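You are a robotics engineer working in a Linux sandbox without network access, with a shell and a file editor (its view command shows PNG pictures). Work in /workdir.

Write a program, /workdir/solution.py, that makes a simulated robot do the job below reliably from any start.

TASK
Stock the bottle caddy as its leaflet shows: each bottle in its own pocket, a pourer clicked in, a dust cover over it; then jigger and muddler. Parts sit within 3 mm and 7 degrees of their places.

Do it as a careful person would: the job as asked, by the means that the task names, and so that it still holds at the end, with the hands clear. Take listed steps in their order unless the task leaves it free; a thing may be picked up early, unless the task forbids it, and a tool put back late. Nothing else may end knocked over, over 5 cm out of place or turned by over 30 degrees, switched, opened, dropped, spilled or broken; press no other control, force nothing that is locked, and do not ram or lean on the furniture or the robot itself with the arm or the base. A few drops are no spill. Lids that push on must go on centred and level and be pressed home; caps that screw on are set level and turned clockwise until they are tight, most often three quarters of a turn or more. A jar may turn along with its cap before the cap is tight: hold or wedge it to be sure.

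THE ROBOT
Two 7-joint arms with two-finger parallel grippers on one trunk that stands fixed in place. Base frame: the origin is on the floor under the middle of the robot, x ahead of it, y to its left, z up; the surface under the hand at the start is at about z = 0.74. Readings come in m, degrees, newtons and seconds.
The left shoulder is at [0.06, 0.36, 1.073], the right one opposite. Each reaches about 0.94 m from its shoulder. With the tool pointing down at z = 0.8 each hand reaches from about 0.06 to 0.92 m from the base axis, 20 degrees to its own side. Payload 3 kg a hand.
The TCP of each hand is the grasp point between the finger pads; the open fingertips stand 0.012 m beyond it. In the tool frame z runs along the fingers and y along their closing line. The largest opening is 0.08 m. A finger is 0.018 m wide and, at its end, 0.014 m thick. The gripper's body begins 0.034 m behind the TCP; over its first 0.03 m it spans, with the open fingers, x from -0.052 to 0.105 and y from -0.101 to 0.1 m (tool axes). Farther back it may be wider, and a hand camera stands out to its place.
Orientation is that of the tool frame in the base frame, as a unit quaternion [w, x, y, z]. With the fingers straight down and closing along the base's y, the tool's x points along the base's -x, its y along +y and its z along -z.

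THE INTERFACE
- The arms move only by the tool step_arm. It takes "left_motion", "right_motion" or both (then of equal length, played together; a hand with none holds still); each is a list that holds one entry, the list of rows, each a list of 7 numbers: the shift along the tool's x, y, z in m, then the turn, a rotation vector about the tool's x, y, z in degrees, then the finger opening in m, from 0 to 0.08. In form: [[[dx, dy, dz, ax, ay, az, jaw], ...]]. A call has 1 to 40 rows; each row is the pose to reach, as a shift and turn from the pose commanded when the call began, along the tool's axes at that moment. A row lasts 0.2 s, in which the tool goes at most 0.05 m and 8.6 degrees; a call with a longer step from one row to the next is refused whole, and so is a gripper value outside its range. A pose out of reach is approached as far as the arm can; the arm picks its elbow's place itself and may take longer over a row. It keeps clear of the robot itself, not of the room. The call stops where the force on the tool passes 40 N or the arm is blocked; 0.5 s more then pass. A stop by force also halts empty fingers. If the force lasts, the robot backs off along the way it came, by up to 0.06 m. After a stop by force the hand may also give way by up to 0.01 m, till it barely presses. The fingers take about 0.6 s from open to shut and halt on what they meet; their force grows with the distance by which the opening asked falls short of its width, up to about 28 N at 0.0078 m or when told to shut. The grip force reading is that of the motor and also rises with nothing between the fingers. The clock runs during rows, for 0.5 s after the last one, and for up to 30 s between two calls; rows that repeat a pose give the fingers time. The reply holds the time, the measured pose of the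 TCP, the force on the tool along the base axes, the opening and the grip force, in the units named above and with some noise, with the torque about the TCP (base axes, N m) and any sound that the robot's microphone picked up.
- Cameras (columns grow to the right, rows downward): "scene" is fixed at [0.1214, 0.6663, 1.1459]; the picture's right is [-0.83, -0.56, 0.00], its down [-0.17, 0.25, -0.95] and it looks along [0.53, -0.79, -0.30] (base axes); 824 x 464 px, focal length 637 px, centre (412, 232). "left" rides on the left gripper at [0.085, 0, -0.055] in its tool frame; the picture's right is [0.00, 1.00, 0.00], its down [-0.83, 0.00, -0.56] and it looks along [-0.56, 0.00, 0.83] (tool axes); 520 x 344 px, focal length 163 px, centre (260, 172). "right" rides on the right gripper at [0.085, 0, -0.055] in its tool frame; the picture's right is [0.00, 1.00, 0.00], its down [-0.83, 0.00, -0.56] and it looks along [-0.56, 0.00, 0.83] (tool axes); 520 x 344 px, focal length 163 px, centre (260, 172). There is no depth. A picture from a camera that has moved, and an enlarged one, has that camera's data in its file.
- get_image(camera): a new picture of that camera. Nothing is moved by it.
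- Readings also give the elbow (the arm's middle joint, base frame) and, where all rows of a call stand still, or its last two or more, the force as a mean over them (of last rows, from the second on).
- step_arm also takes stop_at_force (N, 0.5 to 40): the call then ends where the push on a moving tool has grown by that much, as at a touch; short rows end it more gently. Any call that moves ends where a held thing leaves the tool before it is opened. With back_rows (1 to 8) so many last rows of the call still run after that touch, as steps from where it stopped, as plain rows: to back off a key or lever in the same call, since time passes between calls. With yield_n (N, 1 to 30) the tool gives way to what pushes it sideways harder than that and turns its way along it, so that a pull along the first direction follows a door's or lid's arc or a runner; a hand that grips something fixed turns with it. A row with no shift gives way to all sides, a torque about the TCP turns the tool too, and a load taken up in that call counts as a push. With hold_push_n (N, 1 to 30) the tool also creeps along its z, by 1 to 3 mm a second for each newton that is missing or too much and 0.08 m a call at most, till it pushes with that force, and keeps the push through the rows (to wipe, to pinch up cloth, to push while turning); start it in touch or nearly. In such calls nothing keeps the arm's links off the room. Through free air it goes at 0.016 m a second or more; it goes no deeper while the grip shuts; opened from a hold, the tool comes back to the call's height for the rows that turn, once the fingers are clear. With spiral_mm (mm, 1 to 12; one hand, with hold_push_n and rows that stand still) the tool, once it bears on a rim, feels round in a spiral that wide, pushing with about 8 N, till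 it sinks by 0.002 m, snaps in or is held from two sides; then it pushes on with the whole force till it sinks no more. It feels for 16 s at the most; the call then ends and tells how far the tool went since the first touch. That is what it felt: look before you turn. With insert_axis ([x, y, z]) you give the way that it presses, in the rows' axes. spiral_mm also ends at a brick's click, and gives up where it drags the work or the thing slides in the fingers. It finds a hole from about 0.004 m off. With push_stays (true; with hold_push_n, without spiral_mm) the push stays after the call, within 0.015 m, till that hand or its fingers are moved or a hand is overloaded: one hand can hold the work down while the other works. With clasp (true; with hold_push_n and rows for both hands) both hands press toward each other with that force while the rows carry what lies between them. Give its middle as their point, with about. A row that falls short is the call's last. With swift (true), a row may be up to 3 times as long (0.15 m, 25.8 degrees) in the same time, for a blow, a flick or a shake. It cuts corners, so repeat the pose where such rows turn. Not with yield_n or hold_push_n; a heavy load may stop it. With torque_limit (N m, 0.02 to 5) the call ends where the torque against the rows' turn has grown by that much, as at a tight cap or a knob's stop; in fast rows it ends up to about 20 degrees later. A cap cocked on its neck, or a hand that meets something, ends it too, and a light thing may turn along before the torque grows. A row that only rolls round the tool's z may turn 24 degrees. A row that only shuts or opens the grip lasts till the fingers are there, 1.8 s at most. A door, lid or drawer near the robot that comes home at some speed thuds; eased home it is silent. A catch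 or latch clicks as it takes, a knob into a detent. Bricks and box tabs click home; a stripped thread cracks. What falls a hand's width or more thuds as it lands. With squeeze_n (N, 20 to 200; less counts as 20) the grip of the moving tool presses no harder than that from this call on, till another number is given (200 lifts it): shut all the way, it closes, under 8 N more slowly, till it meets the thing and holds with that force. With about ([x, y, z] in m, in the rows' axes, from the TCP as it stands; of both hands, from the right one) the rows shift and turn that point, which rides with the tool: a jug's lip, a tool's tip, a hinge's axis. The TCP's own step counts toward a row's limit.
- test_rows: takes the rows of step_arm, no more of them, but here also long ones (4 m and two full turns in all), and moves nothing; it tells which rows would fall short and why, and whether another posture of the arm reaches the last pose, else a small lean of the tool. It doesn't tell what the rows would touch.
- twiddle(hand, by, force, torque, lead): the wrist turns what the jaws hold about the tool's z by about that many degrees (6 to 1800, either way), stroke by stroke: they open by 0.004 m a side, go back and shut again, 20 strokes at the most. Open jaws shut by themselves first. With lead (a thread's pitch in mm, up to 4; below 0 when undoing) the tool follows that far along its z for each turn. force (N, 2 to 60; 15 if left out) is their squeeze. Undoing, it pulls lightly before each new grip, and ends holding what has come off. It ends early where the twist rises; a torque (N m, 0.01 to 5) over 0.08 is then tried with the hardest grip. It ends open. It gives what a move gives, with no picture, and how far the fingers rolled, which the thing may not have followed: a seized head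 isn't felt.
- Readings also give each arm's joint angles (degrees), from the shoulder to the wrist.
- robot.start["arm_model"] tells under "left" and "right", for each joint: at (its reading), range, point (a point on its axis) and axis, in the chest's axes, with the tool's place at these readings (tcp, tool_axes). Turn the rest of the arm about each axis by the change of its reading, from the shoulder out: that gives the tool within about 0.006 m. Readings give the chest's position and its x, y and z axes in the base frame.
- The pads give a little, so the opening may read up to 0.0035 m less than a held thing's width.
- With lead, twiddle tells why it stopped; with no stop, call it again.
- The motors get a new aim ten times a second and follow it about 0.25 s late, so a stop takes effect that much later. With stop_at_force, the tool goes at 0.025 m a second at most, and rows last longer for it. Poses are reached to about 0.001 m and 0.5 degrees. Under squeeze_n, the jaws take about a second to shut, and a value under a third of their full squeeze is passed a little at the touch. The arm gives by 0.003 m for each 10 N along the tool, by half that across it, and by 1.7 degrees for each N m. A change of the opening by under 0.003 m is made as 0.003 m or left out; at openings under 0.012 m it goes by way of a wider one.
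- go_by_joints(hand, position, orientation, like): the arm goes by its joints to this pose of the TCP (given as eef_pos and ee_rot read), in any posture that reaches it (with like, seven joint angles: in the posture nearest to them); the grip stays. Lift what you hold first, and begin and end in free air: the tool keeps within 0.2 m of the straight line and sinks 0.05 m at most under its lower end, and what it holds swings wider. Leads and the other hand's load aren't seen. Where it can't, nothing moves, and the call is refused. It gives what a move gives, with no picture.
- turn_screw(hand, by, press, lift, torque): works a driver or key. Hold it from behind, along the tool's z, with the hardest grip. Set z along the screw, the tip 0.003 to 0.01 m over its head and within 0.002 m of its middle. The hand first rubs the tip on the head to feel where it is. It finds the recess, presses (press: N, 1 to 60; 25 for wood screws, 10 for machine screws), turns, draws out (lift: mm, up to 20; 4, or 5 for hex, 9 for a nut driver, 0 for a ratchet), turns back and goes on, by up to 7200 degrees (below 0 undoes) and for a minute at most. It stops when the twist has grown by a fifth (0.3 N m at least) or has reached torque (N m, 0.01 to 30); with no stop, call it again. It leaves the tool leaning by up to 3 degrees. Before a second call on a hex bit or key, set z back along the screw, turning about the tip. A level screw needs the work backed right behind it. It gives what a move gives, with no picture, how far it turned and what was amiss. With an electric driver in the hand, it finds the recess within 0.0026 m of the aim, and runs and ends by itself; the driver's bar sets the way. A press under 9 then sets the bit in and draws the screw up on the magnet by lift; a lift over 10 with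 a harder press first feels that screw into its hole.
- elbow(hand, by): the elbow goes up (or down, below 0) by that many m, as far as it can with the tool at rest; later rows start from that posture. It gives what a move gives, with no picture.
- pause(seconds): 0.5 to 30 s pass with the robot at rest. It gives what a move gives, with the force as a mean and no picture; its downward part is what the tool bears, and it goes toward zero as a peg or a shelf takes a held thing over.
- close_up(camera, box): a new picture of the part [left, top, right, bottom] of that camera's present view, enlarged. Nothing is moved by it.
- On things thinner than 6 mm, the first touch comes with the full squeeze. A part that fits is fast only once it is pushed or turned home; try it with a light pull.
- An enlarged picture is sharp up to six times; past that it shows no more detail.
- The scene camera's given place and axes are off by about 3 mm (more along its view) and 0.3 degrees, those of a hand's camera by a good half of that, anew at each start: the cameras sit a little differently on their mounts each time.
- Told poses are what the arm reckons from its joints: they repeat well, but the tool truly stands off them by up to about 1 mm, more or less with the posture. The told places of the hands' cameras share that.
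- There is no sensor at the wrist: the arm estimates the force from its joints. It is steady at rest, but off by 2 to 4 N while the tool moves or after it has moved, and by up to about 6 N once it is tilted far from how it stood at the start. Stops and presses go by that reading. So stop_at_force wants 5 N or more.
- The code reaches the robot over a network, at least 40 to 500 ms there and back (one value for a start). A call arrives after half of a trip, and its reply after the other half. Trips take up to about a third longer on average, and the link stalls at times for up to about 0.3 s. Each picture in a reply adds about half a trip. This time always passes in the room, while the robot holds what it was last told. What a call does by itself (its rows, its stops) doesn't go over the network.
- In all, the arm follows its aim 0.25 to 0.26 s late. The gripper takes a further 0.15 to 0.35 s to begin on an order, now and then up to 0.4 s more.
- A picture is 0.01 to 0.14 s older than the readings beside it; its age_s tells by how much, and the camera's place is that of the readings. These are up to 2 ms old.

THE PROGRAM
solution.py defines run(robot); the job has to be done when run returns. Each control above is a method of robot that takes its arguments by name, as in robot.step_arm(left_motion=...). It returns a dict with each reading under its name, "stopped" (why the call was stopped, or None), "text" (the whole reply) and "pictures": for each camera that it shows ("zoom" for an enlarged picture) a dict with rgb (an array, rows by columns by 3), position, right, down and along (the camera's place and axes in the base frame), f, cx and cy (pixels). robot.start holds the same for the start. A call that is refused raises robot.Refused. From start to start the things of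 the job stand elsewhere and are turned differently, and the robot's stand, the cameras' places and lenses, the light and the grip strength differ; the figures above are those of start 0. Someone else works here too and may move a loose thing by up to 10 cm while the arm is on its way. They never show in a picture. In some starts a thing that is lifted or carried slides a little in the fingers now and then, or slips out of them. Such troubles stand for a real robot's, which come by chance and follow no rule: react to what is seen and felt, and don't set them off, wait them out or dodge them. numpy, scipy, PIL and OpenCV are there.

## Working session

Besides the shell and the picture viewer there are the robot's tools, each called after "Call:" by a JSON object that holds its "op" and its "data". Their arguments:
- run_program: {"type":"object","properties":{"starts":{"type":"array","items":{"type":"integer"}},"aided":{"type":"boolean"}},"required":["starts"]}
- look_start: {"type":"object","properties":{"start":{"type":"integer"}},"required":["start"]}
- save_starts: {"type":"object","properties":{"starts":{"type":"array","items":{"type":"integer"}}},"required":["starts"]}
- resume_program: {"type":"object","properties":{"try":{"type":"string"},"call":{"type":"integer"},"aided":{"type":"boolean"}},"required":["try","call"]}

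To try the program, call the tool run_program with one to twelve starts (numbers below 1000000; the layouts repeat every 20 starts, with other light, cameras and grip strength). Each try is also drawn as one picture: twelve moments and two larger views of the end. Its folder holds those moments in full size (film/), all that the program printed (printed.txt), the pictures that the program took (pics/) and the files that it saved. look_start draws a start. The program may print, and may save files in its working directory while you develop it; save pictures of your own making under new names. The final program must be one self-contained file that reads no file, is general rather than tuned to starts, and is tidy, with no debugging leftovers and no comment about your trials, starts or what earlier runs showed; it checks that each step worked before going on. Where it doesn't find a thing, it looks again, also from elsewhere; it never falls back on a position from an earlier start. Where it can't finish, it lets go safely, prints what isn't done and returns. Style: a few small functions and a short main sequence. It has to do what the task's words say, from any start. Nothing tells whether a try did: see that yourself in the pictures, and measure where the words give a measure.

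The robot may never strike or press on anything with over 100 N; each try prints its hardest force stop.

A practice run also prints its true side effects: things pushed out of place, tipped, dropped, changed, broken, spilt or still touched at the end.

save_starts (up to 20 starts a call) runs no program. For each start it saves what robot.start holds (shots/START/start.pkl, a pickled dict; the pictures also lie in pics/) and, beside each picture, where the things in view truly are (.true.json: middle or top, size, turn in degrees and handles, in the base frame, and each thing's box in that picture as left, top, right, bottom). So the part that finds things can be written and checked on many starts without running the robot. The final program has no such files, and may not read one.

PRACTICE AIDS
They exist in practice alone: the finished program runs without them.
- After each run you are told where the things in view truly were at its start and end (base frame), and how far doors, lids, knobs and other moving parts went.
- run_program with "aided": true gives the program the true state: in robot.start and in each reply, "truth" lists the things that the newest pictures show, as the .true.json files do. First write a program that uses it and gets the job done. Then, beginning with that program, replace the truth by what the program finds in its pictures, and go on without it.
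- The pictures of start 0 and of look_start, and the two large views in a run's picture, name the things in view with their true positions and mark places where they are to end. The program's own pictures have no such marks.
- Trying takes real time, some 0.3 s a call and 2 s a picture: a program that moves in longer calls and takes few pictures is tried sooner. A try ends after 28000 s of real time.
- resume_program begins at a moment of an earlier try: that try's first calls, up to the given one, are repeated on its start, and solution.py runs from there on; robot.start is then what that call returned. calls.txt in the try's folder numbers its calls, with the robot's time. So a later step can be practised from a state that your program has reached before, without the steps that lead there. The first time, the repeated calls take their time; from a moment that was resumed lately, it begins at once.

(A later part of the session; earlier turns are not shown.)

Call:
{"op": "run_program", "data": {"starts": [402,403,404,405,406,407]}}

```text
start 402: the program ran to its end; ended at 1668 s after 819 calls; force stops 0; side effects: none; picture: runs/047_start402/film.png
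truly, at the start (base frame, m): bottle caddy middle [0.648, -0.097, 0.765], turned -87.0 degrees; white rum bottle middle [0.624, 0.192, 0.82], turned 2.0 degrees; dust cover middle [0.514, -0.084, 0.77], turned -98.0 degrees; cacao liqueur bottle middle [0.505, 0.01, 0.82], turned -61.0 degrees; dust cover middle [0.459, -0.181, 0.77], turned -27.0 degrees; banana liqueur bottle middle [0.47, 0.085, 0.82], turned 82.0 degrees; dust cover middle [0.82, -0.348, 0.77], turned 116.0 degrees; blue curacao bottle middle [0.698, 0.125, 0.82], turned 106.0 degrees; dust cover middle [0.503, -0.258, 0.77], turned -74.0 degrees; brass jigger middle [0.495, 0.212, 0.777], turned -135.0 degrees; beech muddler middle [0.695, -0.365, 0.817], turned -90.0 degrees; pourer middle [0.421, -0.436, 0.752], turned -12.0 degrees; pourer middle [0.429, -0.381, 0.752], turned -64.0 degrees; pourer middle [0.541, -0.328, 0.753], turned -154.0 degrees; pourer middle [0.637, -0.467, 0.752], turned 98.0 degrees; pourer drying block middle [0.635, -0.365, 0.76], turned -90.0 degrees
truly, at the end (base frame, m): bottle caddy middle [0.648, -0.097, 0.765], turned -87.0 degrees; white rum bottle middle [0.68, 0.016, 0.836], turned -114.0 degrees; dust cover middle [0.685, -0.058, 0.946], turned 36.0 degrees; cacao liqueur bottle middle [0.684, -0.058, 0.836], turned 1.0 degrees; dust cover middle [0.68, 0.016, 0.946], turned 33.0 degrees; banana liqueur bottle middle [0.688, -0.133, 0.836], turned 86.0 degrees; dust cover middle [0.691, -0.206, 0.946], turned 56.0 degrees; blue curacao bottle middle [0.691, -0.206, 0.836], turned 125.0 degrees; dust cover middle [0.688, -0.132, 0.946], turned 76.0 degrees; brass jigger middle [0.599, -0.026, 0.793], turned -130.0 degrees; beech muddler middle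 [0.607, -0.174, 0.824], turned -87.0 degrees; pourer middle [0.68, 0.016, 0.931], turned -87.0 degrees; pourer middle [0.688, -0.133, 0.931], turned -86.0 degrees; pourer middle [0.684, -0.058, 0.931], turned -88.0 degrees; charger sleeve middle [0.5, 0.42, 0.77], turned -90.0 degrees; white nozzle middle [0.49, 0.495, 0.751], turned -90.0 degrees

start 403: the program ran to its end; ended at 1645 s after 1081 calls; force stops 0; side effects: none; picture: runs/047_start403/film.png
truly, at the start (base frame, m): bottle caddy middle [0.655, -0.107, 0.765], turned -91.0 degrees; white rum bottle middle [0.434, 0.075, 0.82], turned -137.0 degrees; dust cover middle [0.434, -0.339, 0.77], turned 152.0 degrees; cacao liqueur bottle middle [0.554, 0.101, 0.82], turned -93.0 degrees; dust cover middle [0.476, -0.202, 0.77], turned -38.0 degrees; banana liqueur bottle middle [0.667, 0.17, 0.82], turned -61.0 degrees; dust cover middle [0.42, -0.206, 0.77], turned -102.0 degrees; blue curacao bottle middle [0.513, -0.077, 0.82], turned 135.0 degrees; dust cover middle [0.758, -0.419, 0.77], turned 80.0 degrees; brass jigger middle [0.517, 0.196, 0.777], turned 156.0 degrees; beech muddler middle [0.63, -0.376, 0.817], turned -81.0 degrees; pourer middle [0.629, -0.436, 0.762], turned 113.0 degrees; pourer middle [0.423, -0.266, 0.752], turned 36.0 degrees; pourer middle [0.531, -0.484, 0.752], turned -177.0 degrees; pourer middle [0.531, -0.231, 0.752], turned 108.0 degrees; pourer drying block middle [0.571, -0.386, 0.76], turned -81.0 degrees
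truly, at the end (base frame, m): bottle caddy middle [0.655, -0.107, 0.765], turned -91.0 degrees; white rum bottle middle [0.696, 0.003, 0.836], turned -138.0 degrees; dust cover middle [0.434, -0.339, 0.77], turned 152.0 degrees; cacao liqueur bottle middle [0.694, -0.072, 0.836], turned -34.0 degrees; dust cover middle [0.465, -0.152, 0.77], turned -37.0 degrees; banana liqueur bottle middle [0.693, -0.144, 0.836], turned 43.0 degrees; dust cover middle [0.42, -0.206, 0.77], turned -102.0 degrees; blue curacao bottle middle [0.69, -0.22, 0.836], turned 134.0 degrees; dust cover middle [0.758, -0.419, 0.77], turned 80.0 degrees; brass jigger middle [0.517, 0.196, 0.777], turned 156.0 degrees; beech muddler middle [0.63, -0.376, 0.817], turned -81.0 degrees; pourer middle [0.694, -0.072, 0.931], turned -91.0 degrees; pourer middle [0.693, -0.144, 0.931], turned -91.0 degrees; pourer middle [0.534, -0.537, 0.75], turned 92.0 degrees; pourer middle [0.696, 0.003, 0.931], turned -91.0 degrees; charger sleeve middle [0.5, 0.42, 0.77], turned -90.0 degrees
Stopped: no way to take the pourer. Not done: pourer for the curacao, cover for the rum, cover for the cacao, cover for the banana, cover for the curacao, jigger, muddler.

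start 404: the program ran to its end; ended at 1489 s after 758 calls; force stops 0; side effects: none; picture: runs/047_start404/film.png
truly, at the start (base frame, m): bottle caddy middle [0.546, -0.111, 0.765], turned -89.0 degrees; white rum bottle middle [0.542, 0.112, 0.82], turned 10.0 degrees; dust cover middle [0.448, 0.16, 0.77], turned 2.0 degrees; cacao liqueur bottle middle [0.649, 0.148, 0.82], turned 163.0 degrees; dust cover middle [0.419, -0.186, 0.77], turned 178.0 degrees; banana liqueur bottle middle [0.547, 0.223, 0.82], turned -12.0 degrees; dust cover middle [0.381, -0.343, 0.77], turned 152.0 degrees; blue curacao bottle middle [0.348, -0.188, 0.82], turned 169.0 degrees; dust cover middle [0.565, -0.443, 0.77], turned -164.0 degrees; brass jigger middle [0.364, 0.18, 0.777], turned 104.0 degrees; beech muddler middle [0.589, -0.35, 0.817], turned -94.0 degrees; pourer middle [0.412, -0.045, 0.752], turned -44.0 degrees; pourer middle [0.444, -0.131, 0.752], turned -130.0 degrees; pourer middle [0.449, -0.449, 0.752], turned -167.0 degrees; pourer middle [0.663, -0.431, 0.752], turned 172.0 degrees; cream charger middle [0.53, 0.33, 0.782], turned -90.0 degrees
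truly, at the end (base frame, m): bottle caddy middle [0.546, -0.111, 0.765], turned -89.0 degrees; white rum bottle middle [0.584, 0.0, 0.836], turned 8.0 degrees; dust cover middle [0.584, 0.0, 0.946], turned 25.0 degrees; cacao liqueur bottle middle [0.584, -0.074, 0.836], turned 37.0 degrees; dust cover middle [0.584, -0.074, 0.946], turned -136.0 degrees; banana liqueur bottle middle [0.585, -0.148, 0.836], turned -132.0 degrees; dust cover middle [0.586, -0.222, 0.946], turned 107.0 degrees; blue curacao bottle middle [0.586, -0.222, 0.836], turned -160.0 degrees; dust cover middle [0.585, -0.147, 0.946], turned -136.0 degrees; brass jigger middle [0.501, -0.038, 0.793], turned 105.0 degrees; beech muddler middle [0.502, -0.186, 0.824], turned -123.0 degrees; pourer middle [0.584, 0.0, 0.931], turned -88.0 degrees; pourer middle [0.585, -0.148, 0.931], turned -88.0 degrees; pourer middle [0.584, -0.074, 0.931], turned -89.0 degrees; charger sleeve middle [0.4, 0.42, 0.77], turned -90.0 degrees; white nozzle middle [0.39, 0.495, 0.751], turned -90.0 degrees

start 405: the program ran to its end; ended at 1889 s after 1166 calls; force stops 0; side effects: none; picture: runs/047_start405/film.png
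truly, at the start (base frame, m): bottle caddy middle [0.533, -0.132, 0.765], turned -98.0 degrees; white rum bottle middle [0.393, 0.228, 0.82], turned 32.0 degrees; dust cover middle [0.392, -0.179, 0.77], turned 119.0 degrees; cacao liqueur bottle middle [0.396, 0.125, 0.82], turned 49.0 degrees; dust cover middle [0.358, -0.344, 0.77], turned -142.0 degrees; banana liqueur bottle middle [0.655, 0.212, 0.82], turned 125.0 degrees; dust cover middle [0.457, -0.474, 0.77], turned -26.0 degrees; blue curacao bottle middle [0.363, 0.024, 0.82], turned 147.0 degrees; dust cover middle [0.353, -0.476, 0.77], turned 104.0 degrees; brass jigger middle [0.508, 0.142, 0.777], turned -59.0 degrees; beech muddler middle [0.583, -0.371, 0.817], turned -86.0 degrees; pourer middle [0.319, -0.211, 0.752], turned -82.0 degrees; pourer middle [0.396, -0.407, 0.753], turned -167.0 degrees; pourer middle [0.637, -0.43, 0.752], turned 110.0 degrees; pourer middle [0.537, -0.479, 0.752], turned 179.0 degrees; pourer drying block middle [0.523, -0.375, 0.76], turned -86.0 degrees
truly, at the end (base frame, m): bottle caddy middle [0.533, -0.132, 0.765], turned -98.0 degrees; white rum bottle middle [0.585, -0.027, 0.836], turned 24.0 degrees; dust cover middle [0.58, 0.213, 0.77], turned 0.0 degrees; cacao liqueur bottle middle [0.576, -0.1, 0.836], turned 101.0 degrees; dust cover middle [0.358, -0.344, 0.77], turned -142.0 degrees; banana liqueur bottle middle [0.566, -0.174, 0.836], turned -3.0 degrees; dust cover middle [0.582, 0.092, 0.77], turned -177.0 degrees; blue curacao bottle middle [0.557, -0.247, 0.836], turned 139.0 degrees; dust cover middle [0.353, -0.476, 0.77], turned 104.0 degrees; brass jigger middle [0.508, 0.142, 0.777], turned -59.0 degrees; beech muddler middle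 [0.583, -0.371, 0.818], turned -86.0 degrees; pourer middle [0.576, -0.1, 0.931], turned -97.0 degrees; pourer middle [0.585, -0.027, 0.931], turned -96.0 degrees; pourer middle [0.566, -0.174, 0.931], turned -98.0 degrees; pourer middle [0.586, -0.535, 0.751], turned -74.0 degrees; charger sleeve middle [0.4, 0.42, 0.77], turned -90.0 degrees
Stopped: no way to take the pourer. Not done: pourer for the curacao, cover for the rum, cover for the cacao, cover for the banana, cover for the curacao, jigger, muddler.

start 406: the program ran to its end; ended at 3000 s after 1615 calls; force stops 0; side effects: bc pourer is still touched; picture: runs/047_start406/film.png
truly, at the start (base frame, m): bottle caddy middle [0.522, -0.101, 0.765], turned -93.0 degrees; white rum bottle middle [0.54, 0.169, 0.82], turned 58.0 degrees; dust cover middle [0.388, -0.18, 0.77], turned -13.0 degrees; cacao liqueur bottle middle [0.457, 0.17, 0.82], turned 62.0 degrees; dust cover middle [0.391, -0.241, 0.77], turned -110.0 degrees; banana liqueur bottle middle [0.39, 0.008, 0.82], turned 8.0 degrees; dust cover middle [0.395, -0.087, 0.77], turned -90.0 degrees; blue curacao bottle middle [0.375, 0.206, 0.82], turned 145.0 degrees; dust cover middle [0.349, -0.472, 0.77], turned 33.0 degrees; brass jigger middle [0.643, 0.18, 0.777], turned -135.0 degrees; beech muddler middle [0.595, -0.365, 0.817], turned -90.0 degrees; pourer middle [0.427, -0.41, 0.752], turned 85.0 degrees; pourer middle [0.565, -0.289, 0.752], turned -175.0 degrees; pourer middle [0.324, -0.416, 0.752], turned -22.0 degrees; pourer middle [0.61, -0.461, 0.752], turned 43.0 degrees; cream charger middle [0.53, 0.33, 0.782], turned -90.0 degrees
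truly, at the end (base frame, m): bottle caddy middle [0.522, -0.101, 0.765], turned -93.0 degrees; white rum bottle middle [0.567, 0.008, 0.836], turned 116.0 degrees; dust cover middle [0.388, -0.18, 0.77], turned -13.0 degrees; cacao liqueur bottle middle [0.562, -0.067, 0.836], turned 121.0 degrees; dust cover middle [0.391, -0.241, 0.77], turned -110.0 degrees; banana liqueur bottle middle [0.558, -0.14, 0.836], turned 65.0 degrees; dust cover middle [0.395, -0.087, 0.77], turned -90.0 degrees; blue curacao bottle middle [0.553, -0.214, 0.836], turned 142.0 degrees; dust cover middle [0.521, 0.153, 0.77], turned 153.0 degrees; brass jigger middle [0.645, 0.18, 0.777], turned -135.0 degrees; beech muddler middle [0.595, -0.365, 0.817], turned -90.0 degrees; pourer middle [0.562, -0.067, 0.931], turned -92.0 degrees; pourer middle [0.558, -0.14, 0.931], turned -93.0 degrees; pourer middle [0.567, 0.008, 0.931], turned -93.0 degrees; charger sleeve middle [0.4, 0.42, 0.77], turned -90.0 degrees; white nozzle middle [0.39, 0.495, 0.751], turned -90.0 degrees
Stopped: no pourer is to be seen. Not done: pourer for the curacao, cover for the rum, cover for the cacao, cover for the banana, cover for the curacao, jigger, muddler.

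start 407: the program ran to its end; ended at 2013 s after 984 calls; force stops 0; side effects: none; picture: runs/047_start407/film.png
truly, at the start (base frame, m): bottle caddy middle [0.745, -0.096, 0.765], turned -87.0 degrees; white rum bottle middle [0.771, 0.13, 0.82], turned 67.0 degrees; dust cover middle [0.622, -0.034, 0.77], turned 75.0 degrees; cacao liqueur bottle middle [0.587, -0.101, 0.82], turned -65.0 degrees; dust cover middle [0.615, -0.468, 0.77], turned -98.0 degrees; banana liqueur bottle middle [0.585, 0.071, 0.82], turned 58.0 degrees; dust cover middle [0.519, -0.345, 0.77], turned 27.0 degrees; blue curacao bottle middle [0.871, 0.237, 0.82], turned -4.0 degrees; dust cover middle [0.513, -0.276, 0.77], turned -33.0 degrees; brass jigger middle [0.602, -0.266, 0.777], turned 142.0 degrees; beech muddler middle [0.759, -0.372, 0.817], turned -88.0 degrees; pourer middle [0.823, -0.485, 0.753], turned -61.0 degrees; pourer middle [0.872, -0.37, 0.752], turned -148.0 degrees; pourer middle [0.529, -0.463, 0.752], turned -71.0 degrees; pourer middle [0.765, -0.479, 0.753], turned 123.0 degrees; pourer drying block middle [0.699, -0.374, 0.76], turned -88.0 degrees
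truly, at the end (base frame, m): bottle caddy middle [0.745, -0.096, 0.765], turned -87.0 degrees; white rum bottle middle [0.778, 0.017, 0.836], turned 10.0 degrees; dust cover middle [0.779, 0.017, 0.946], turned 30.0 degrees; cacao liqueur bottle middle [0.781, -0.058, 0.836], turned -110.0 degrees; dust cover middle [0.788, -0.205, 0.946], turned -54.0 degrees; banana liqueur bottle middle [0.785, -0.132, 0.836], turned 76.0 degrees; dust cover middle [0.781, -0.058, 0.946], turned -132.0 degrees; blue curacao bottle middle [0.788, -0.205, 0.836], turned 14.0 degrees; dust cover middle [0.786, -0.132, 0.946], turned 41.0 degrees; brass jigger middle [0.696, -0.024, 0.793], turned 145.0 degrees; beech muddler middle [0.702, -0.172, 0.824], turned -85.0 degrees; pourer middle [0.788, -0.205, 0.931], turned -88.0 degrees; pourer middle [0.781, -0.058, 0.931], turned -87.0 degrees; pourer middle [0.785, -0.132, 0.931], turned -87.0 degrees
```

View /workdir/runs/047_start406/film.png

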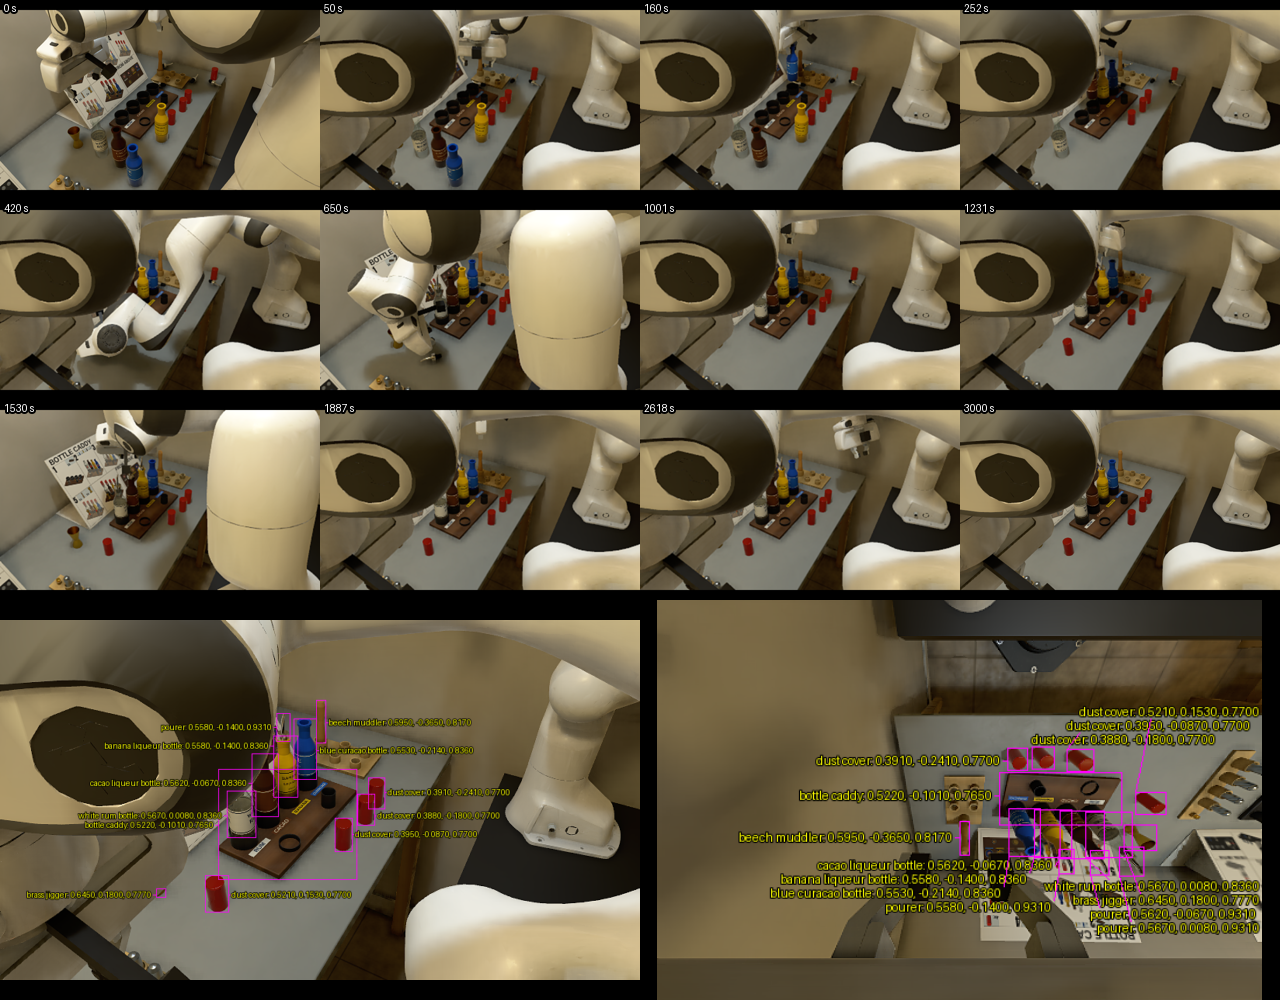

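```bash
cd /workdir; cat tl.py; ls runs/047_start406 runs/047_start406/film; ls runs/047_start406/pics | wc -l; ls runs/047_start406/pics | tail -4; cat runs/047_start406/pics/$(ls runs/047_start406/pics | grep json | tail -1) | head -c 700
```

```text
"""tl.py dir lo hi : list calls between picture numbers lo..hi, with pictures (number, camera pos, where the view's centre meets the table)"""
import sys,glob,json,numpy as np,os
d=sys.argv[1]; lo,hi=int(sys.argv[2]),int(sys.argv[3])
C=[l.split() for l in open(d+'/calls.txt')]
fs=[f for f in sorted(glob.glob(d+'/pics/*.json'),key=lambda f:int(os.path.basename(f).split('_')[0])) if not os.path.basename(f).startswith('000')]
k=0; n=0; last=None; t0=0
for c in C:
    if c[3] in('close_up','get_image'):
        f=fs[k]; k+=1; n=int(os.path.basename(f).split('_')[0])
        j=json.load(open(f)); p=np.array(j['position'])
        if lo<=n<=hi and not(last is not None and np.allclose(p,last,atol=1e-3)):
            v=np.array(j['along'])+np.array(j['right'])*(260-j['cx'])/j['f']+np.array(j['down'])*(172-j['cy'])/j['f']
            q=p+v*(0.75-p[2])/v[2]
            print('\n#%s t%s pic%d'%(c[0],c[1],n),'cam%.2f,%.2f,%.2f'%tuple(p),'>%.2f,%.2f'%tuple(q[:2]),end=' ')
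        last=p
    elif lo<=n<=hi: print('%s%.1f'%(c[3][0],float(c[1])-t0),end=' ')
    t0=float(c[1])
runs/047_start406:
calls.txt
film
film.png
pics
printed.txt
solution.py

runs/047_start406/film:
00_0s.png
01_50s.png
02_160s.png
03_252s.png
04_420s.png
05_650s.png
06_1001s.png
07_1231s.png
08_1530s.png
09_1887s.png
10_2618s.png
11_3000s.png
1194
989_zoom.json
989_zoom.png
996_left.json
996_left.png
{"position": [0.3502, 0.3327, 1.2686], "right": [0.0021, 1.0, -0.0007], "down": [0.826, -0.0014, 0.5636], "along": [0.5636, -0.0018, -0.826], "f": 163.3, "cx": 260.0, "cy": 172.0, "age_s": 0.049}
```

```bash
cd /workdir && python3 tl.py runs/047_start406 0 100000 | awk '{t=substr($2,2)+0; if (t>290 && t<1600) print}' | sed -E 's/ p0\.[0-9]//g; s/ s[0-9]+\.[0-9]/ s/g; s/ g[0-9]+\.[0-9]/ g/g; s/ ([sg])/\1/g' | cut -c1-90
```

```text
#179 t295.4 pic209 cam0.52,-0.06,1.03 >0.66,0.16ssss p1.3 
#186 t305.5 pic217 cam0.52,-0.07,1.00 >0.60,0.06ssgggss p1.2 
#195 t351.3 pic227 cam0.64,-0.37,0.92 >0.61,-0.46s p1.2 
#198 t356.5 pic231 cam0.64,-0.37,0.86 >0.61,-0.46ssssssggggssss p4.7 
#214 t397.6 pic249 cam0.61,0.12,0.86 >0.52,0.15s p1.2 
#217 t402.6 pic252 cam0.61,0.12,0.92 >0.52,0.15ssgs p1.2 
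#223 t416.1 pic258 cam0.55,0.13,0.96 >0.52,0.16s p1.2 
#226 t421.2 pic262 cam0.55,0.13,0.90 >0.52,0.16sssssggs p1.2 
#236 t442.2 pic273 cam0.65,-0.04,0.96 >1.53,-0.53sssssg p1.2 
#245 t455.1 pic282 cam0.60,-0.04,1.10 >0.52,0.06gg p1.3 
#249 t460.6 pic286 cam0.48,-0.07,1.10 >0.66,0.09sggssssssssg p1.2 
#263 t487.4 pic301 cam0.52,-0.08,1.10 >0.62,0.11gg p1.2 
#267 t493.1 pic306 cam0.44,0.01,1.10 >0.71,0.01sggsssssssssg p1.2 
#282 t519.4 pic322 cam0.52,-0.08,1.10 >0.62,0.10gg p1.2 
#286 t525.0 pic326 cam0.44,0.00,1.10 >0.71,0.01sgss p1.2 
#292 t562.2 pic333 cam0.38,-0.37,0.95 >0.43,-0.41s p1.2 
#295 t567.2 pic336 cam0.38,-0.37,0.89 >0.43,-0.41ssssssssggssssss p4.7 
#313 t611.2 pic355 cam0.53,0.09,0.89 >0.52,0.15s p1.2 
#316 t616.4 pic359 cam0.53,0.09,0.95 >0.52,0.15sggg p1.2 
#322 t627.5 pic365 cam0.49,0.25,1.01 >0.44,0.08g p1.2 
#328 t632.2 pic371 cam0.60,0.17,1.07 >0.46,0.08sggggs p1.2 
#339 t651.9 pic383 cam0.46,0.14,0.95 >0.49,0.18s p1.2 
#342 t657.1 pic386 cam0.46,0.14,0.89 >0.49,0.18sssssggggs p1.3 
#354 t686.0 pic399 cam0.48,-0.07,0.92 >0.29,-0.07sssssgggsgg p1.2 
#368 t717.0 pic413 cam0.44,-0.05,1.10 >0.70,-0.09gg p1.2 
#372 t723.4 pic418 cam0.50,-0.15,1.10 >0.64,0.03sggssssssssg p1.2 
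#386 t749.4 pic432 cam0.52,-0.15,1.10 >0.61,0.03gg p1.2 
#390 t755.1 pic436 cam0.43,-0.07,1.10 >0.71,-0.07sggsssssssssg p1.3 
#405 t781.6 pic452 cam0.52,-0.15,1.10 >0.61,0.03gg p1.2 
#409 t787.2 pic456 cam0.44,-0.07,1.10 >0.70,-0.07sgs p1.2 
#414 t809.7 pic462 cam0.50,-0.22,0.93 >0.56,-0.29s p1.2 
#417 t814.7 pic465 cam0.50,-0.22,0.87 >0.56,-0.29sssssgg p1.7 p1.7ggg p1.3 
#431 t841.8 pic479 cam0.35,0.32,1.26 >0.69,0.31gg p1.2 
#435 t847.3 pic484 cam0.36,-0.23,1.27 >0.72,-0.23g p1.3 
#438 t857.1 pic487 cam0.30,-0.37,1.09 >0.34,-0.40g p1.2 
#443 t861.2 pic492 cam0.44,-0.28,1.10 >0.60,-0.42g p1.3 
#448 t865.3 pic497 cam0.29,-0.15,1.11 >0.33,-0.43gg p1.2 
#455 t872.5 pic504 cam0.30,0.21,1.12 >0.34,-0.08g p1.2 
#460 t876.3 pic509 cam0.43,0.21,1.12 >0.50,0.17g p1.2 
#464 t880.0 pic513 cam0.30,-0.00,1.11 >0.34,-0.13gggg p1.2 
#474 t905.5 pic524 cam0.48,-0.25,1.02 >0.56,-0.29gg p1.2 
#478 t911.1 pic528 cam0.51,-0.36,1.01 >0.56,-0.29g p1.3 
#481 t928.1 pic531 cam0.49,-0.27,1.01 >0.49,-0.20gg p1.2 
#485 t933.6 pic535 cam0.57,-0.19,1.01 >0.49,-0.20g p1.2 
#488 t951.1 pic539 cam0.58,-0.16,1.01 >0.50,-0.15g p1.2 
#491 t954.6 pic542 cam0.52,-0.26,0.96 >0.49,-0.15g p1.2 
#494 t970.9 pic545 cam0.48,-0.29,0.96 >0.44,-0.18g p1.2 
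#497 t974.6 pic548 cam0.53,-0.17,1.01 >0.44,-0.19g p1.2 
#500 t989.4 pic551 cam0.53,-0.13,1.02 >0.45,-0.14g p1.2 
#503 t993.0 pic554 cam0.48,-0.25,0.96 >0.45,-0.13sg p1.2 
#507 t1000.9 pic559 cam0.54,-0.22,1.10 >0.58,-0.05gg p1.2 
#511 t1006.4 pic563 cam0.43,-0.16,1.10 >0.70,-0.12sgss p1.2 
#517 t1020.5 pic569 cam0.35,-0.47,0.99 >0.35,-0.47s p1.4 
#520 t1025.7 pic572 cam0.35,-0.47,0.93 >0.35,-0.47sssssssgssss p1.1 
#534 t1061.4 pic587 cam0.51,0.15,0.93 >0.52,0.15s p1.3 
#537 t1066.7 pic590 cam0.52,0.15,0.99 >0.52,0.15ssggss p1.2 
#545 t1089.3 pic598 cam0.29,-0.43,0.95 >0.32,-0.41s p1.2 
#548 t1094.3 pic601 cam0.29,-0.43,0.89 >0.32,-0.41ssssssssggssss p4.7 
#564 t1138.1 pic618 cam0.40,0.24,0.89 >0.42,0.21s p1.3 
#567 t1143.2 pic621 cam0.40,0.24,0.95 >0.42,0.21ssggs p1.3 
#574 t1158.5 pic628 cam0.43,0.16,0.95 >0.42,0.21s p1.2 
#577 t1163.5 pic631 cam0.43,0.16,0.89 >0.42,0.21ssssssggs p1.1 
#588 t1188.7 pic643 cam0.62,-0.21,0.94 >0.88,-0.46sssssg p1.2 
#597 t1202.0 pic652 cam0.58,-0.20,1.10 >0.53,-0.07gg p1.2 
#601 t1207.6 pic656 cam0.46,-0.20,1.10 >0.67,-0.08sgggssssssssg p1.2 
#616 t1235.1 pic672 cam0.52,-0.23,1.10 >0.61,-0.04gg p1.2 
#620 t1240.6 pic676 cam0.43,-0.14,1.10 >0.70,-0.14sggsssssssssg p1.2 
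#635 t1267.1 pic691 cam0.52,-0.23,1.10 >0.61,-0.04gg p1.2 
#639 t1272.5 pic695 cam0.43,-0.14,1.10 >0.70,-0.14g p1.2 
#642 t1276.2 pic698 cam0.43,-0.19,1.10 >0.69,-0.24gg p1.2 
#646 t1281.6 pic702 cam0.49,-0.30,1.10 >0.63,-0.12gs p1.3 
#650 t1286.7 pic706 cam0.50,-0.49,1.07 >0.51,-0.48sggs p1.2 
#659 t1295.2 pic715 cam0.50,-0.37,1.07 >0.48,-0.48sg p1.2 
#666 t1303.1 pic723 cam0.42,-0.34,1.01 >0.49,-0.37gg p1.2 
#670 t1308.6 pic727 cam0.45,-0.45,1.01 >0.49,-0.38g p1.2 
#673 t1317.5 pic730 cam0.47,-0.41,1.01 >0.49,-0.32gg p1.2 
#677 t1323.3 pic734 cam0.59,-0.35,0.97 >0.49,-0.31g p1.2 
#680 t1335.0 pic737 cam0.64,-0.27,1.06 >0.50,-0.31g p1.2 
#686 t1339.7 pic743 cam0.53,-0.35,1.01 >0.44,-0.03gs p1.2 
#693 t1353.2 pic750 cam0.78,-0.49,1.07 >0.67,-0.51sggs p1.2 
#702 t1361.9 pic759 cam0.66,-0.49,1.07 >0.67,-0.48sggs p1.1 
#711 t1379.5 pic769 cam0.33,-0.49,1.07 >0.34,-0.48sggs p1.2 
#720 t1388.0 pic778 cam0.33,-0.37,1.06 >0.31,-0.48sgs p1.2 
#728 t1414.2 pic786 cam0.62,-0.28,1.02 >0.93,-0.37sggs p1.2 
#737 t1422.4 pic795 cam0.74,-0.33,1.06 >0.65,-0.33sgs p1.2 
#745 t1430.9 pic803 cam0.66,-0.40,1.02 >0.63,-0.33g p1.2 
#748 t1434.7 pic806 cam0.53,-0.38,0.97 >0.62,-0.32g p1.2 
#751 t1441.3 pic809 cam0.57,-0.33,0.97 >0.66,-0.26g p1.2 
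#754 t1445.0 pic812 cam0.70,-0.31,1.01 >0.64,-0.26g p1.1 
#757 t1454.8 pic816 cam0.44,-0.34,1.02 >0.21,-0.27g p1.2 
#763 t1459.4 pic822 cam0.49,-0.22,1.02 >0.35,-0.33g p1.3 
#769 t1466.9 pic828 cam0.56,-0.17,1.02 >0.48,-0.14sgs p1.2 
#774 t1474.0 pic833 cam0.48,-0.25,0.97 >0.47,-0.13g p1.3 
#777 t1484.2 pic836 cam0.50,-0.29,1.01 >0.49,-0.20gg p1.2 
#781 t1489.7 pic840 cam0.41,-0.20,1.01 >0.49,-0.20ggg p1.3 
#786 t1504.4 pic845 cam0.47,-0.13,0.96 >0.44,-0.24g p1.3 
#789 t1507.9 pic848 cam0.53,-0.23,1.01 >0.44,-0.23g p1.2 
#792 t1517.4 pic851 cam0.51,-0.10,1.02 >0.44,-0.17gg p1.2 
#796 t1522.3 pic855 cam0.40,-0.07,0.97 >0.44,-0.17sg p1.2 
#800 t1529.9 pic859 cam0.51,0.02,1.01 >0.50,-0.16gg p1.2 
#807 t1535.9 pic867 cam0.63,-0.03,1.07 >0.51,-0.14sgs p1.2 
#815 t1546.4 pic875 cam0.66,0.10,1.01 >0.60,0.03sgs p1.3 
#820 t1553.6 pic880 cam0.51,0.12,1.01 >0.61,0.03g p1.2 
#823 t1566.9 pic883 cam0.41,0.01,1.07 >0.32,-0.13gg p1.2 
#830 t1573.4 pic890 cam0.31,-0.05,1.06 >0.31,-0.14g p1.2 
#836 t1588.4 pic896 cam0.48,0.09,1.06 >0.50,0.06gg p1.2 
#843 t1595.5 pic903 cam0.54,0.19,1.06 >0.50,0.06gs p1.2 
```

```bash
cd /workdir && ls runs/047_start406/pics | grep -v zoom | grep png | sort -n | tr '\n' ' '; sed -n '415,432p' runs/047_start406/calls.txt | tr '\n' ';'; python3 - <<'E'
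import cv2,numpy as np,glob
d='/workdir/runs/047_start406/'
fs=[glob.glob(d+'pics/%d_*.png'%n)[0] for n in (465,479,484)]+[d+'film/10_2618s.png']
ims=[cv2.resize(cv2.imread(f),(640,420)) for f in fs]
cv2.imwrite('/workdir/v/a.png',np.vstack([np.hstack(ims[:2]),np.hstack(ims[2:])]))
E
```

```text
000_left.png 000_right.png 000_scene.png 007_left.png 012_right.png 479_left.png 484_right.png 996_left.png 1000_right.png 1347_left.png 1351_right.png 415 813.3 s step_arm;416 814.5 s pause;417 814.7 s close_up;418 816.4 s step_arm;419 819.3 s step_arm;420 821.3 s step_arm;421 823.4 s step_arm;422 826.6 s step_arm;423 828.5 s go_by_joints;424 830.3 s go_by_joints;425 832.0 s pause;426 833.7 s pause;427 836.1 s go_by_joints;428 838.2 s go_by_joints;429 840.3 s go_by_joints;430 841.6 s pause;431 841.8 s get_image;432 844.0 s go_by_joints;
```

View /workdir/v/a.png

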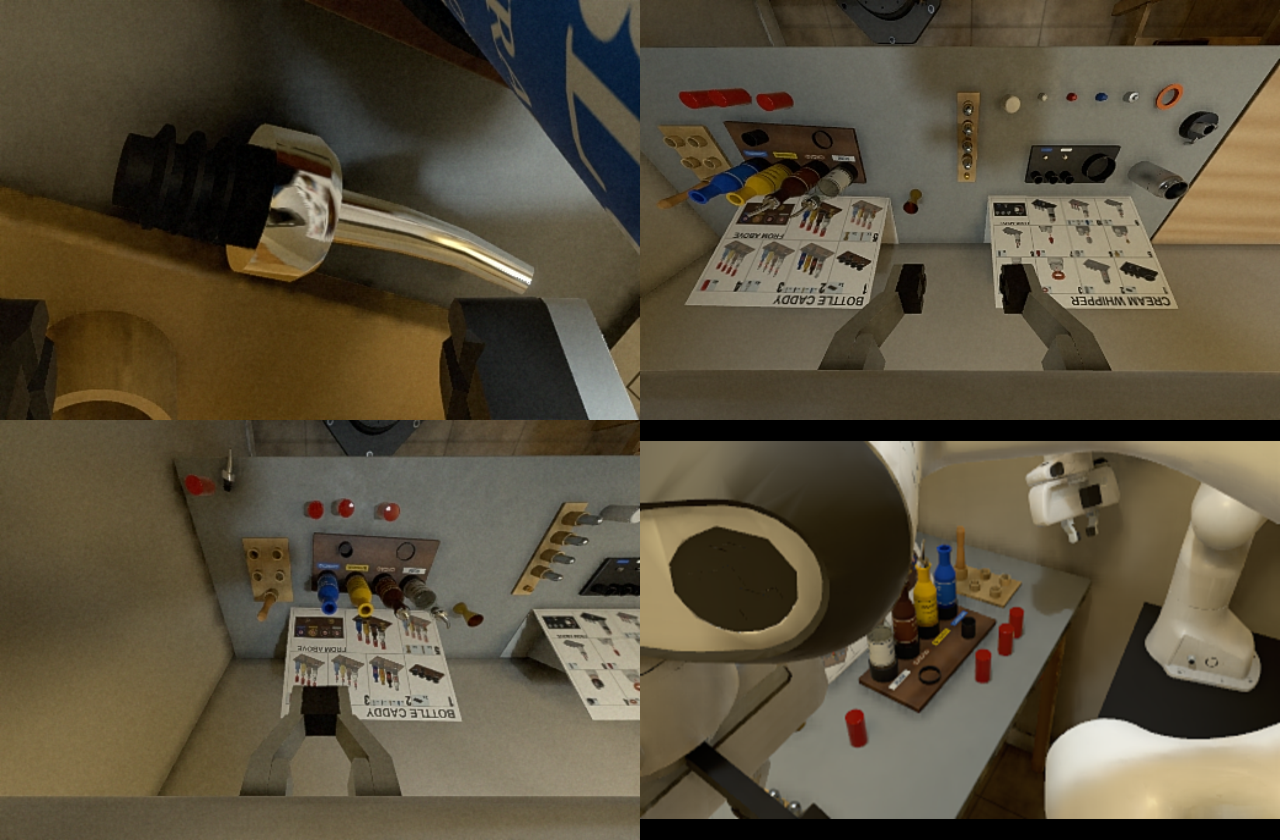

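```bash
cd /workdir && cat > tls.sh <<'E'
python3 tl.py runs/$1 0 100000 | awk -v a=$2 -v b=$3 '{t=substr($2,2)+0; if (t>a && t<b) print}' | sed -E 's/ p[01]\.[0-9]//g; s/ s[0-9]+\.[0-9]/ s/g; s/ g[0-9]+\.[0-9]/ g/g; s/ ([sg])/\1/g; s/\.[0-9] pic/ p/; s/0\././g' | grep -v ",1\.1[01] >" | cut -c1-80
E
sh tls.sh 047_start403 250 1150
```

```text
#175 t255 p201 cam.65,-.14,1.00 >.73,-.01ssgg 
#181 t263 p208 cam.73,.19,1.06 >.63,.16s 
#184 t268 p211 cam.73,.19,1.00 >.62,.16sssssggggs 
#196 t294 p225 cam.66,-.09,1.05 >.76,-.27ssss 
#203 t304 p233 cam.66,-.09,1.02 >.72,-.19ssgs 
#209 t315 p239 cam.51,-.18,.95 >.53,-.23s 
#212 t320 p243 cam.51,-.18,.89 >.53,-.23sssssggs 
#222 t345 p254 cam.60,.03,.94 >.25,.12sssssggs 
#282 t473 p319 cam.59,-.36,.94 >.63,-.44s 
#285 t478 p322 cam.59,-.36,.88 >.63,-.44ssssssggssss p4.6 
#299 t515 p338 cam.56,.14,.87 >.64,.15s 
#302 t520 p341 cam.56,.14,.93 >.64,.15sgggg 
#309 t532 p348 cam.59,.23,1.02 >.58,.05g 
#315 t536 p354 cam.72,.19,1.06 >.59,.08sgggggs 
#327 t569 p367 cam.70,.11,.94 >.65,.11s 
#330 t574 p370 cam.70,.11,.88 >.65,.11sssssgssss p4.6 
#342 t603 p383 cam.70,.15,.88 >.65,.15s 
#345 t607 p386 cam.70,.15,.94 >.65,.15ssggggggs 
#356 t628 p398 cam.73,.15,.87 >.66,.15s 
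#359 t633 p401 cam.73,.15,.81 >.66,.15sssssggs 
#369 t653 p412 cam.69,-.07,1.08 >.72,-.07sssssgggg 
#432 t766 p478 cam.43,-.18,.94 >.42,-.27s 
#435 t771 p481 cam.43,-.18,.88 >.42,-.27sssssssgggssss p4.5 
#451 t811 p498 cam.65,.07,.88 >.64,.15s 
#454 t816 p501 cam.65,.07,.94 >.64,.15sgggg 
#461 t828 p508 cam.59,.24,1.02 >.58,.06g 
#467 t832 p514 cam.72,.19,1.07 >.58,.08sgs 
#475 t842 p522 cam.73,.18,.89 >.68,.13s 
#478 t847 p526 cam.73,.18,.83 >.68,.13sssssggs 
#488 t867 p536 cam.66,-.15,1.08 >.80,-.14sssssgggg 
#552 t977 p602 cam.46,-.40,.89 >.53,-.48s 
#555 t982 p605 cam.46,-.40,.83 >.53,-.48ssssssgsssss p4.6 
#570 t1015 p621 cam.46,-.40,.83 >.53,-.48s 
#573 t1019 p624 cam.46,-.40,.89 >.53,-.48ssggs 
#580 t1030 p631 cam.50,-.39,1.01 >.45,-.56sgssgs 
#596 t1044 p648 cam.47,-.36,1.04 >.51,-.50sgs 
#601 t1049 p653 cam.41,-.37,1.04 >.51,-.50 p5.6sgg 
#607 t1062 p659 cam.37,.34,1.26 >.71,.34gg 
#611 t1068 p663 cam.37,-.23,1.25 >.70,-.23g 
#624 t1087 p676 cam.42,-.15,1.12 >.47,-.44gg 
#636 t1098 p689 cam.57,.18,1.12 >.64,.18g 
#650 t1119 p703 cam.35,.35,1.24 >.69,.35gg 
#654 t1124 p707 cam.35,-.27,1.24 >.68,-.27g 
#657 t1133 p710 cam.43,-.36,1.09 >.47,-.41g 
#662 t1136 p715 cam.58,-.28,1.09 >.73,-.42g 
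#667 t1140 p720 cam.44,-.16,1.12 >.47,-.43gg 
#674 t1147 p727 cam.42,.19,1.12 >.47,-.10g 
```

```bash
cd /workdir && sh tls.sh 047_start405 250 1400
```

```text
#171 t263 p199 cam.53,-.17,1.03 >.68,.04ssss 
#178 t272 p207 cam.52,-.17,1.00 >.62,-.05ssgggg 
#186 t283 p216 cam.57,.21,1.04 >.69,.21s 
#189 t288 p219 cam.57,.21,.98 >.72,.21sssssggs 
#199 t310 p230 cam.62,-.11,1.03 >.45,-.33ssss 
#206 t320 p238 cam.62,-.11,1.00 >.52,-.23ssggggs 
#215 t337 p248 cam.40,-.49,.89 >.40,-.42s 
#218 t342 p251 cam.40,-.49,.83 >.40,-.43ssssssssggs 
#231 t365 p265 cam.56,-.01,1.08 >.70,-.08sssssgggg 
#296 t501 p335 cam.47,-.16,.94 >.38,-.18s 
#299 t506 p338 cam.47,-.16,.88 >.37,-.18sssssssggggssss 
#316 t546 p357 cam.56,.13,.88 >.59,.23s 
#319 t551 p360 cam.56,.13,.94 >.59,.22ssgggs 
#327 t565 p368 cam.32,-.24,.96 >.32,-.21s 
#330 t570 p371 cam.32,-.24,.90 >.32,-.21sssssssggs 
#342 t592 p384 cam.67,-.15,.96 >1.56,-.67sssssg 
#398 t705 p443 cam.66,-.50,.91 >.65,-.44s 
#401 t709 p446 cam.66,-.50,.85 >.65,-.44ssssssgssss p4.6 
#414 t744 p460 cam.63,.03,.85 >.60,.08s 
#417 t749 p463 cam.63,.03,.91 >.59,.09sg 
#421 t754 p467 cam.66,.05,1.06 >.53,.02gg 
#428 t759 p474 cam.53,.00,1.01 >.57,.36sggs 
#437 t787 p484 cam.62,.01,.89 >.56,.06s 
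#440 t792 p487 cam.62,.01,.83 >.57,.06sssssgssss p4.6 
#452 t821 p500 cam.65,.05,.86 >.59,.09s 
#455 t826 p503 cam.65,.05,.92 >.59,.09ssggggs 
#464 t860 p512 cam.56,.17,.94 >.58,.09s 
#467 t865 p516 cam.56,.17,.88 >.58,.09sssssgsssss p4.6 
#480 t898 p529 cam.39,.28,.88 >.42,.21s 
#483 t902 p532 cam.40,.28,.94 >.42,.21ssgggs 
#491 t918 p541 cam.39,.26,.95 >.42,.21s 
#494 t923 p544 cam.39,.26,.89 >.42,.21sssssssggggs 
#508 t950 p558 cam.63,-.24,.94 >.89,-.51sssssg 
#567 t1059 p619 cam.44,-.39,.94 >.46,-.48s 
#570 t1064 p622 cam.44,-.39,.89 >.46,-.49sssssssgggsssss 
#587 t1101 p640 cam.64,.03,.88 >.57,.10s 
#590 t1106 p643 cam.64,.03,.94 >.58,.10ssgggss 
#599 t1131 p653 cam.48,-.40,.92 >.53,-.48s 
#602 t1135 p656 cam.48,-.40,.86 >.53,-.48sssssssggg 
#616 t1158 p670 cam.35,.32,1.26 >.69,.31gg 
#620 t1163 p674 cam.36,-.23,1.27 >.72,-.23g 
#623 t1173 p677 cam.31,-.40,1.09 >.35,-.43g 
#640 t1185 p694 cam.31,.18,1.12 >.35,-.11g 
#645 t1188 p699 cam.44,.18,1.12 >.51,.14g 
#660 t1216 p715 cam.47,-.39,.97 >.53,-.48sgssggggs 
#673 t1247 p728 cam.56,-.15,1.01 >.50,-.22gg 
#677 t1252 p732 cam.55,-.27,1.02 >.50,-.22sgggg 
#692 t1302 p748 cam.62,-.49,1.07 >.51,-.51sggs 
#701 t1310 p757 cam.50,-.49,1.07 >.51,-.48sggs 
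#710 t1320 p766 cam.46,-.37,1.04 >.56,-.50sgs 
#715 t1326 p771 cam.52,-.37,1.04 >.56,-.50 p1.3sggg 
#723 t1347 p779 cam.37,.31,1.25 >.71,.31gg 
#727 t1353 p784 cam.35,-.26,1.27 >.71,-.26g 
#730 t1362 p787 cam.32,-.40,1.09 >.35,-.43g 
#735 t1365 p792 cam.45,-.31,1.09 >.61,-.45g 
#740 t1368 p797 cam.31,-.17,1.12 >.35,-.45ggg 
#748 t1376 p805 cam.30,.16,1.12 >.35,-.13g 
#758 t1383 p815 cam.31,-.03,1.12 >.35,-.16 p11.0g 
```

```bash
cd /workdir && python3 tl.py runs/047_start403 602 631; echo; python3 tl.py runs/047_start405 653 670; python3 - <<'E'
import cv2,numpy as np,glob
def f(s,n): return cv2.resize(cv2.imread(glob.glob('/workdir/runs/047_start%d/pics/%d_*.png'%(s,n))[0]),(426,282))
ims=[f(403,n) for n in (602,605,621,624,648,663)]+[f(405,n) for n in (653,656,674,715,766,771)]
cv2.imwrite('/workdir/v/a.png',np.vstack([np.hstack(ims[k:k+3]) for k in range(0,12,3)]))
E
```

```text
#552 t977.6 pic602 cam0.46,-0.40,0.89 >0.53,-0.48 s3.5 p1.1 
#555 t982.3 pic605 cam0.46,-0.40,0.83 >0.53,-0.48 s1.6 s2.8 s2.1 s2.0 s2.3 p1.6 s2.8 g1.1 s1.4 s4.8 s3.0 s1.2 s1.6 p4.6 
#570 t1015.3 pic621 cam0.46,-0.40,0.83 >0.53,-0.48 s3.4 p1.1 
#573 t1019.9 pic624 cam0.46,-0.40,0.89 >0.53,-0.48 s3.0 s1.4 g2.1 g1.9 s1.4 p1.1 
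#580 t1030.9 pic631 cam0.50,-0.39,1.01 >0.45,-0.56 

#599 t1131.0 pic653 cam0.48,-0.40,0.92 >0.53,-0.48 s3.6 p1.1 
#602 t1135.8 pic656 cam0.48,-0.40,0.86 >0.53,-0.48 s1.5 s2.8 s2.1 s2.0 s1.5 s1.4 s1.8 p1.6 p1.6 g1.8 g1.5 g1.9 p1.1 
#616 t1158.5 pic670 cam0.35,0.32,1.26 >0.69,0.31 g2.0 g1.8 p1.1 
```

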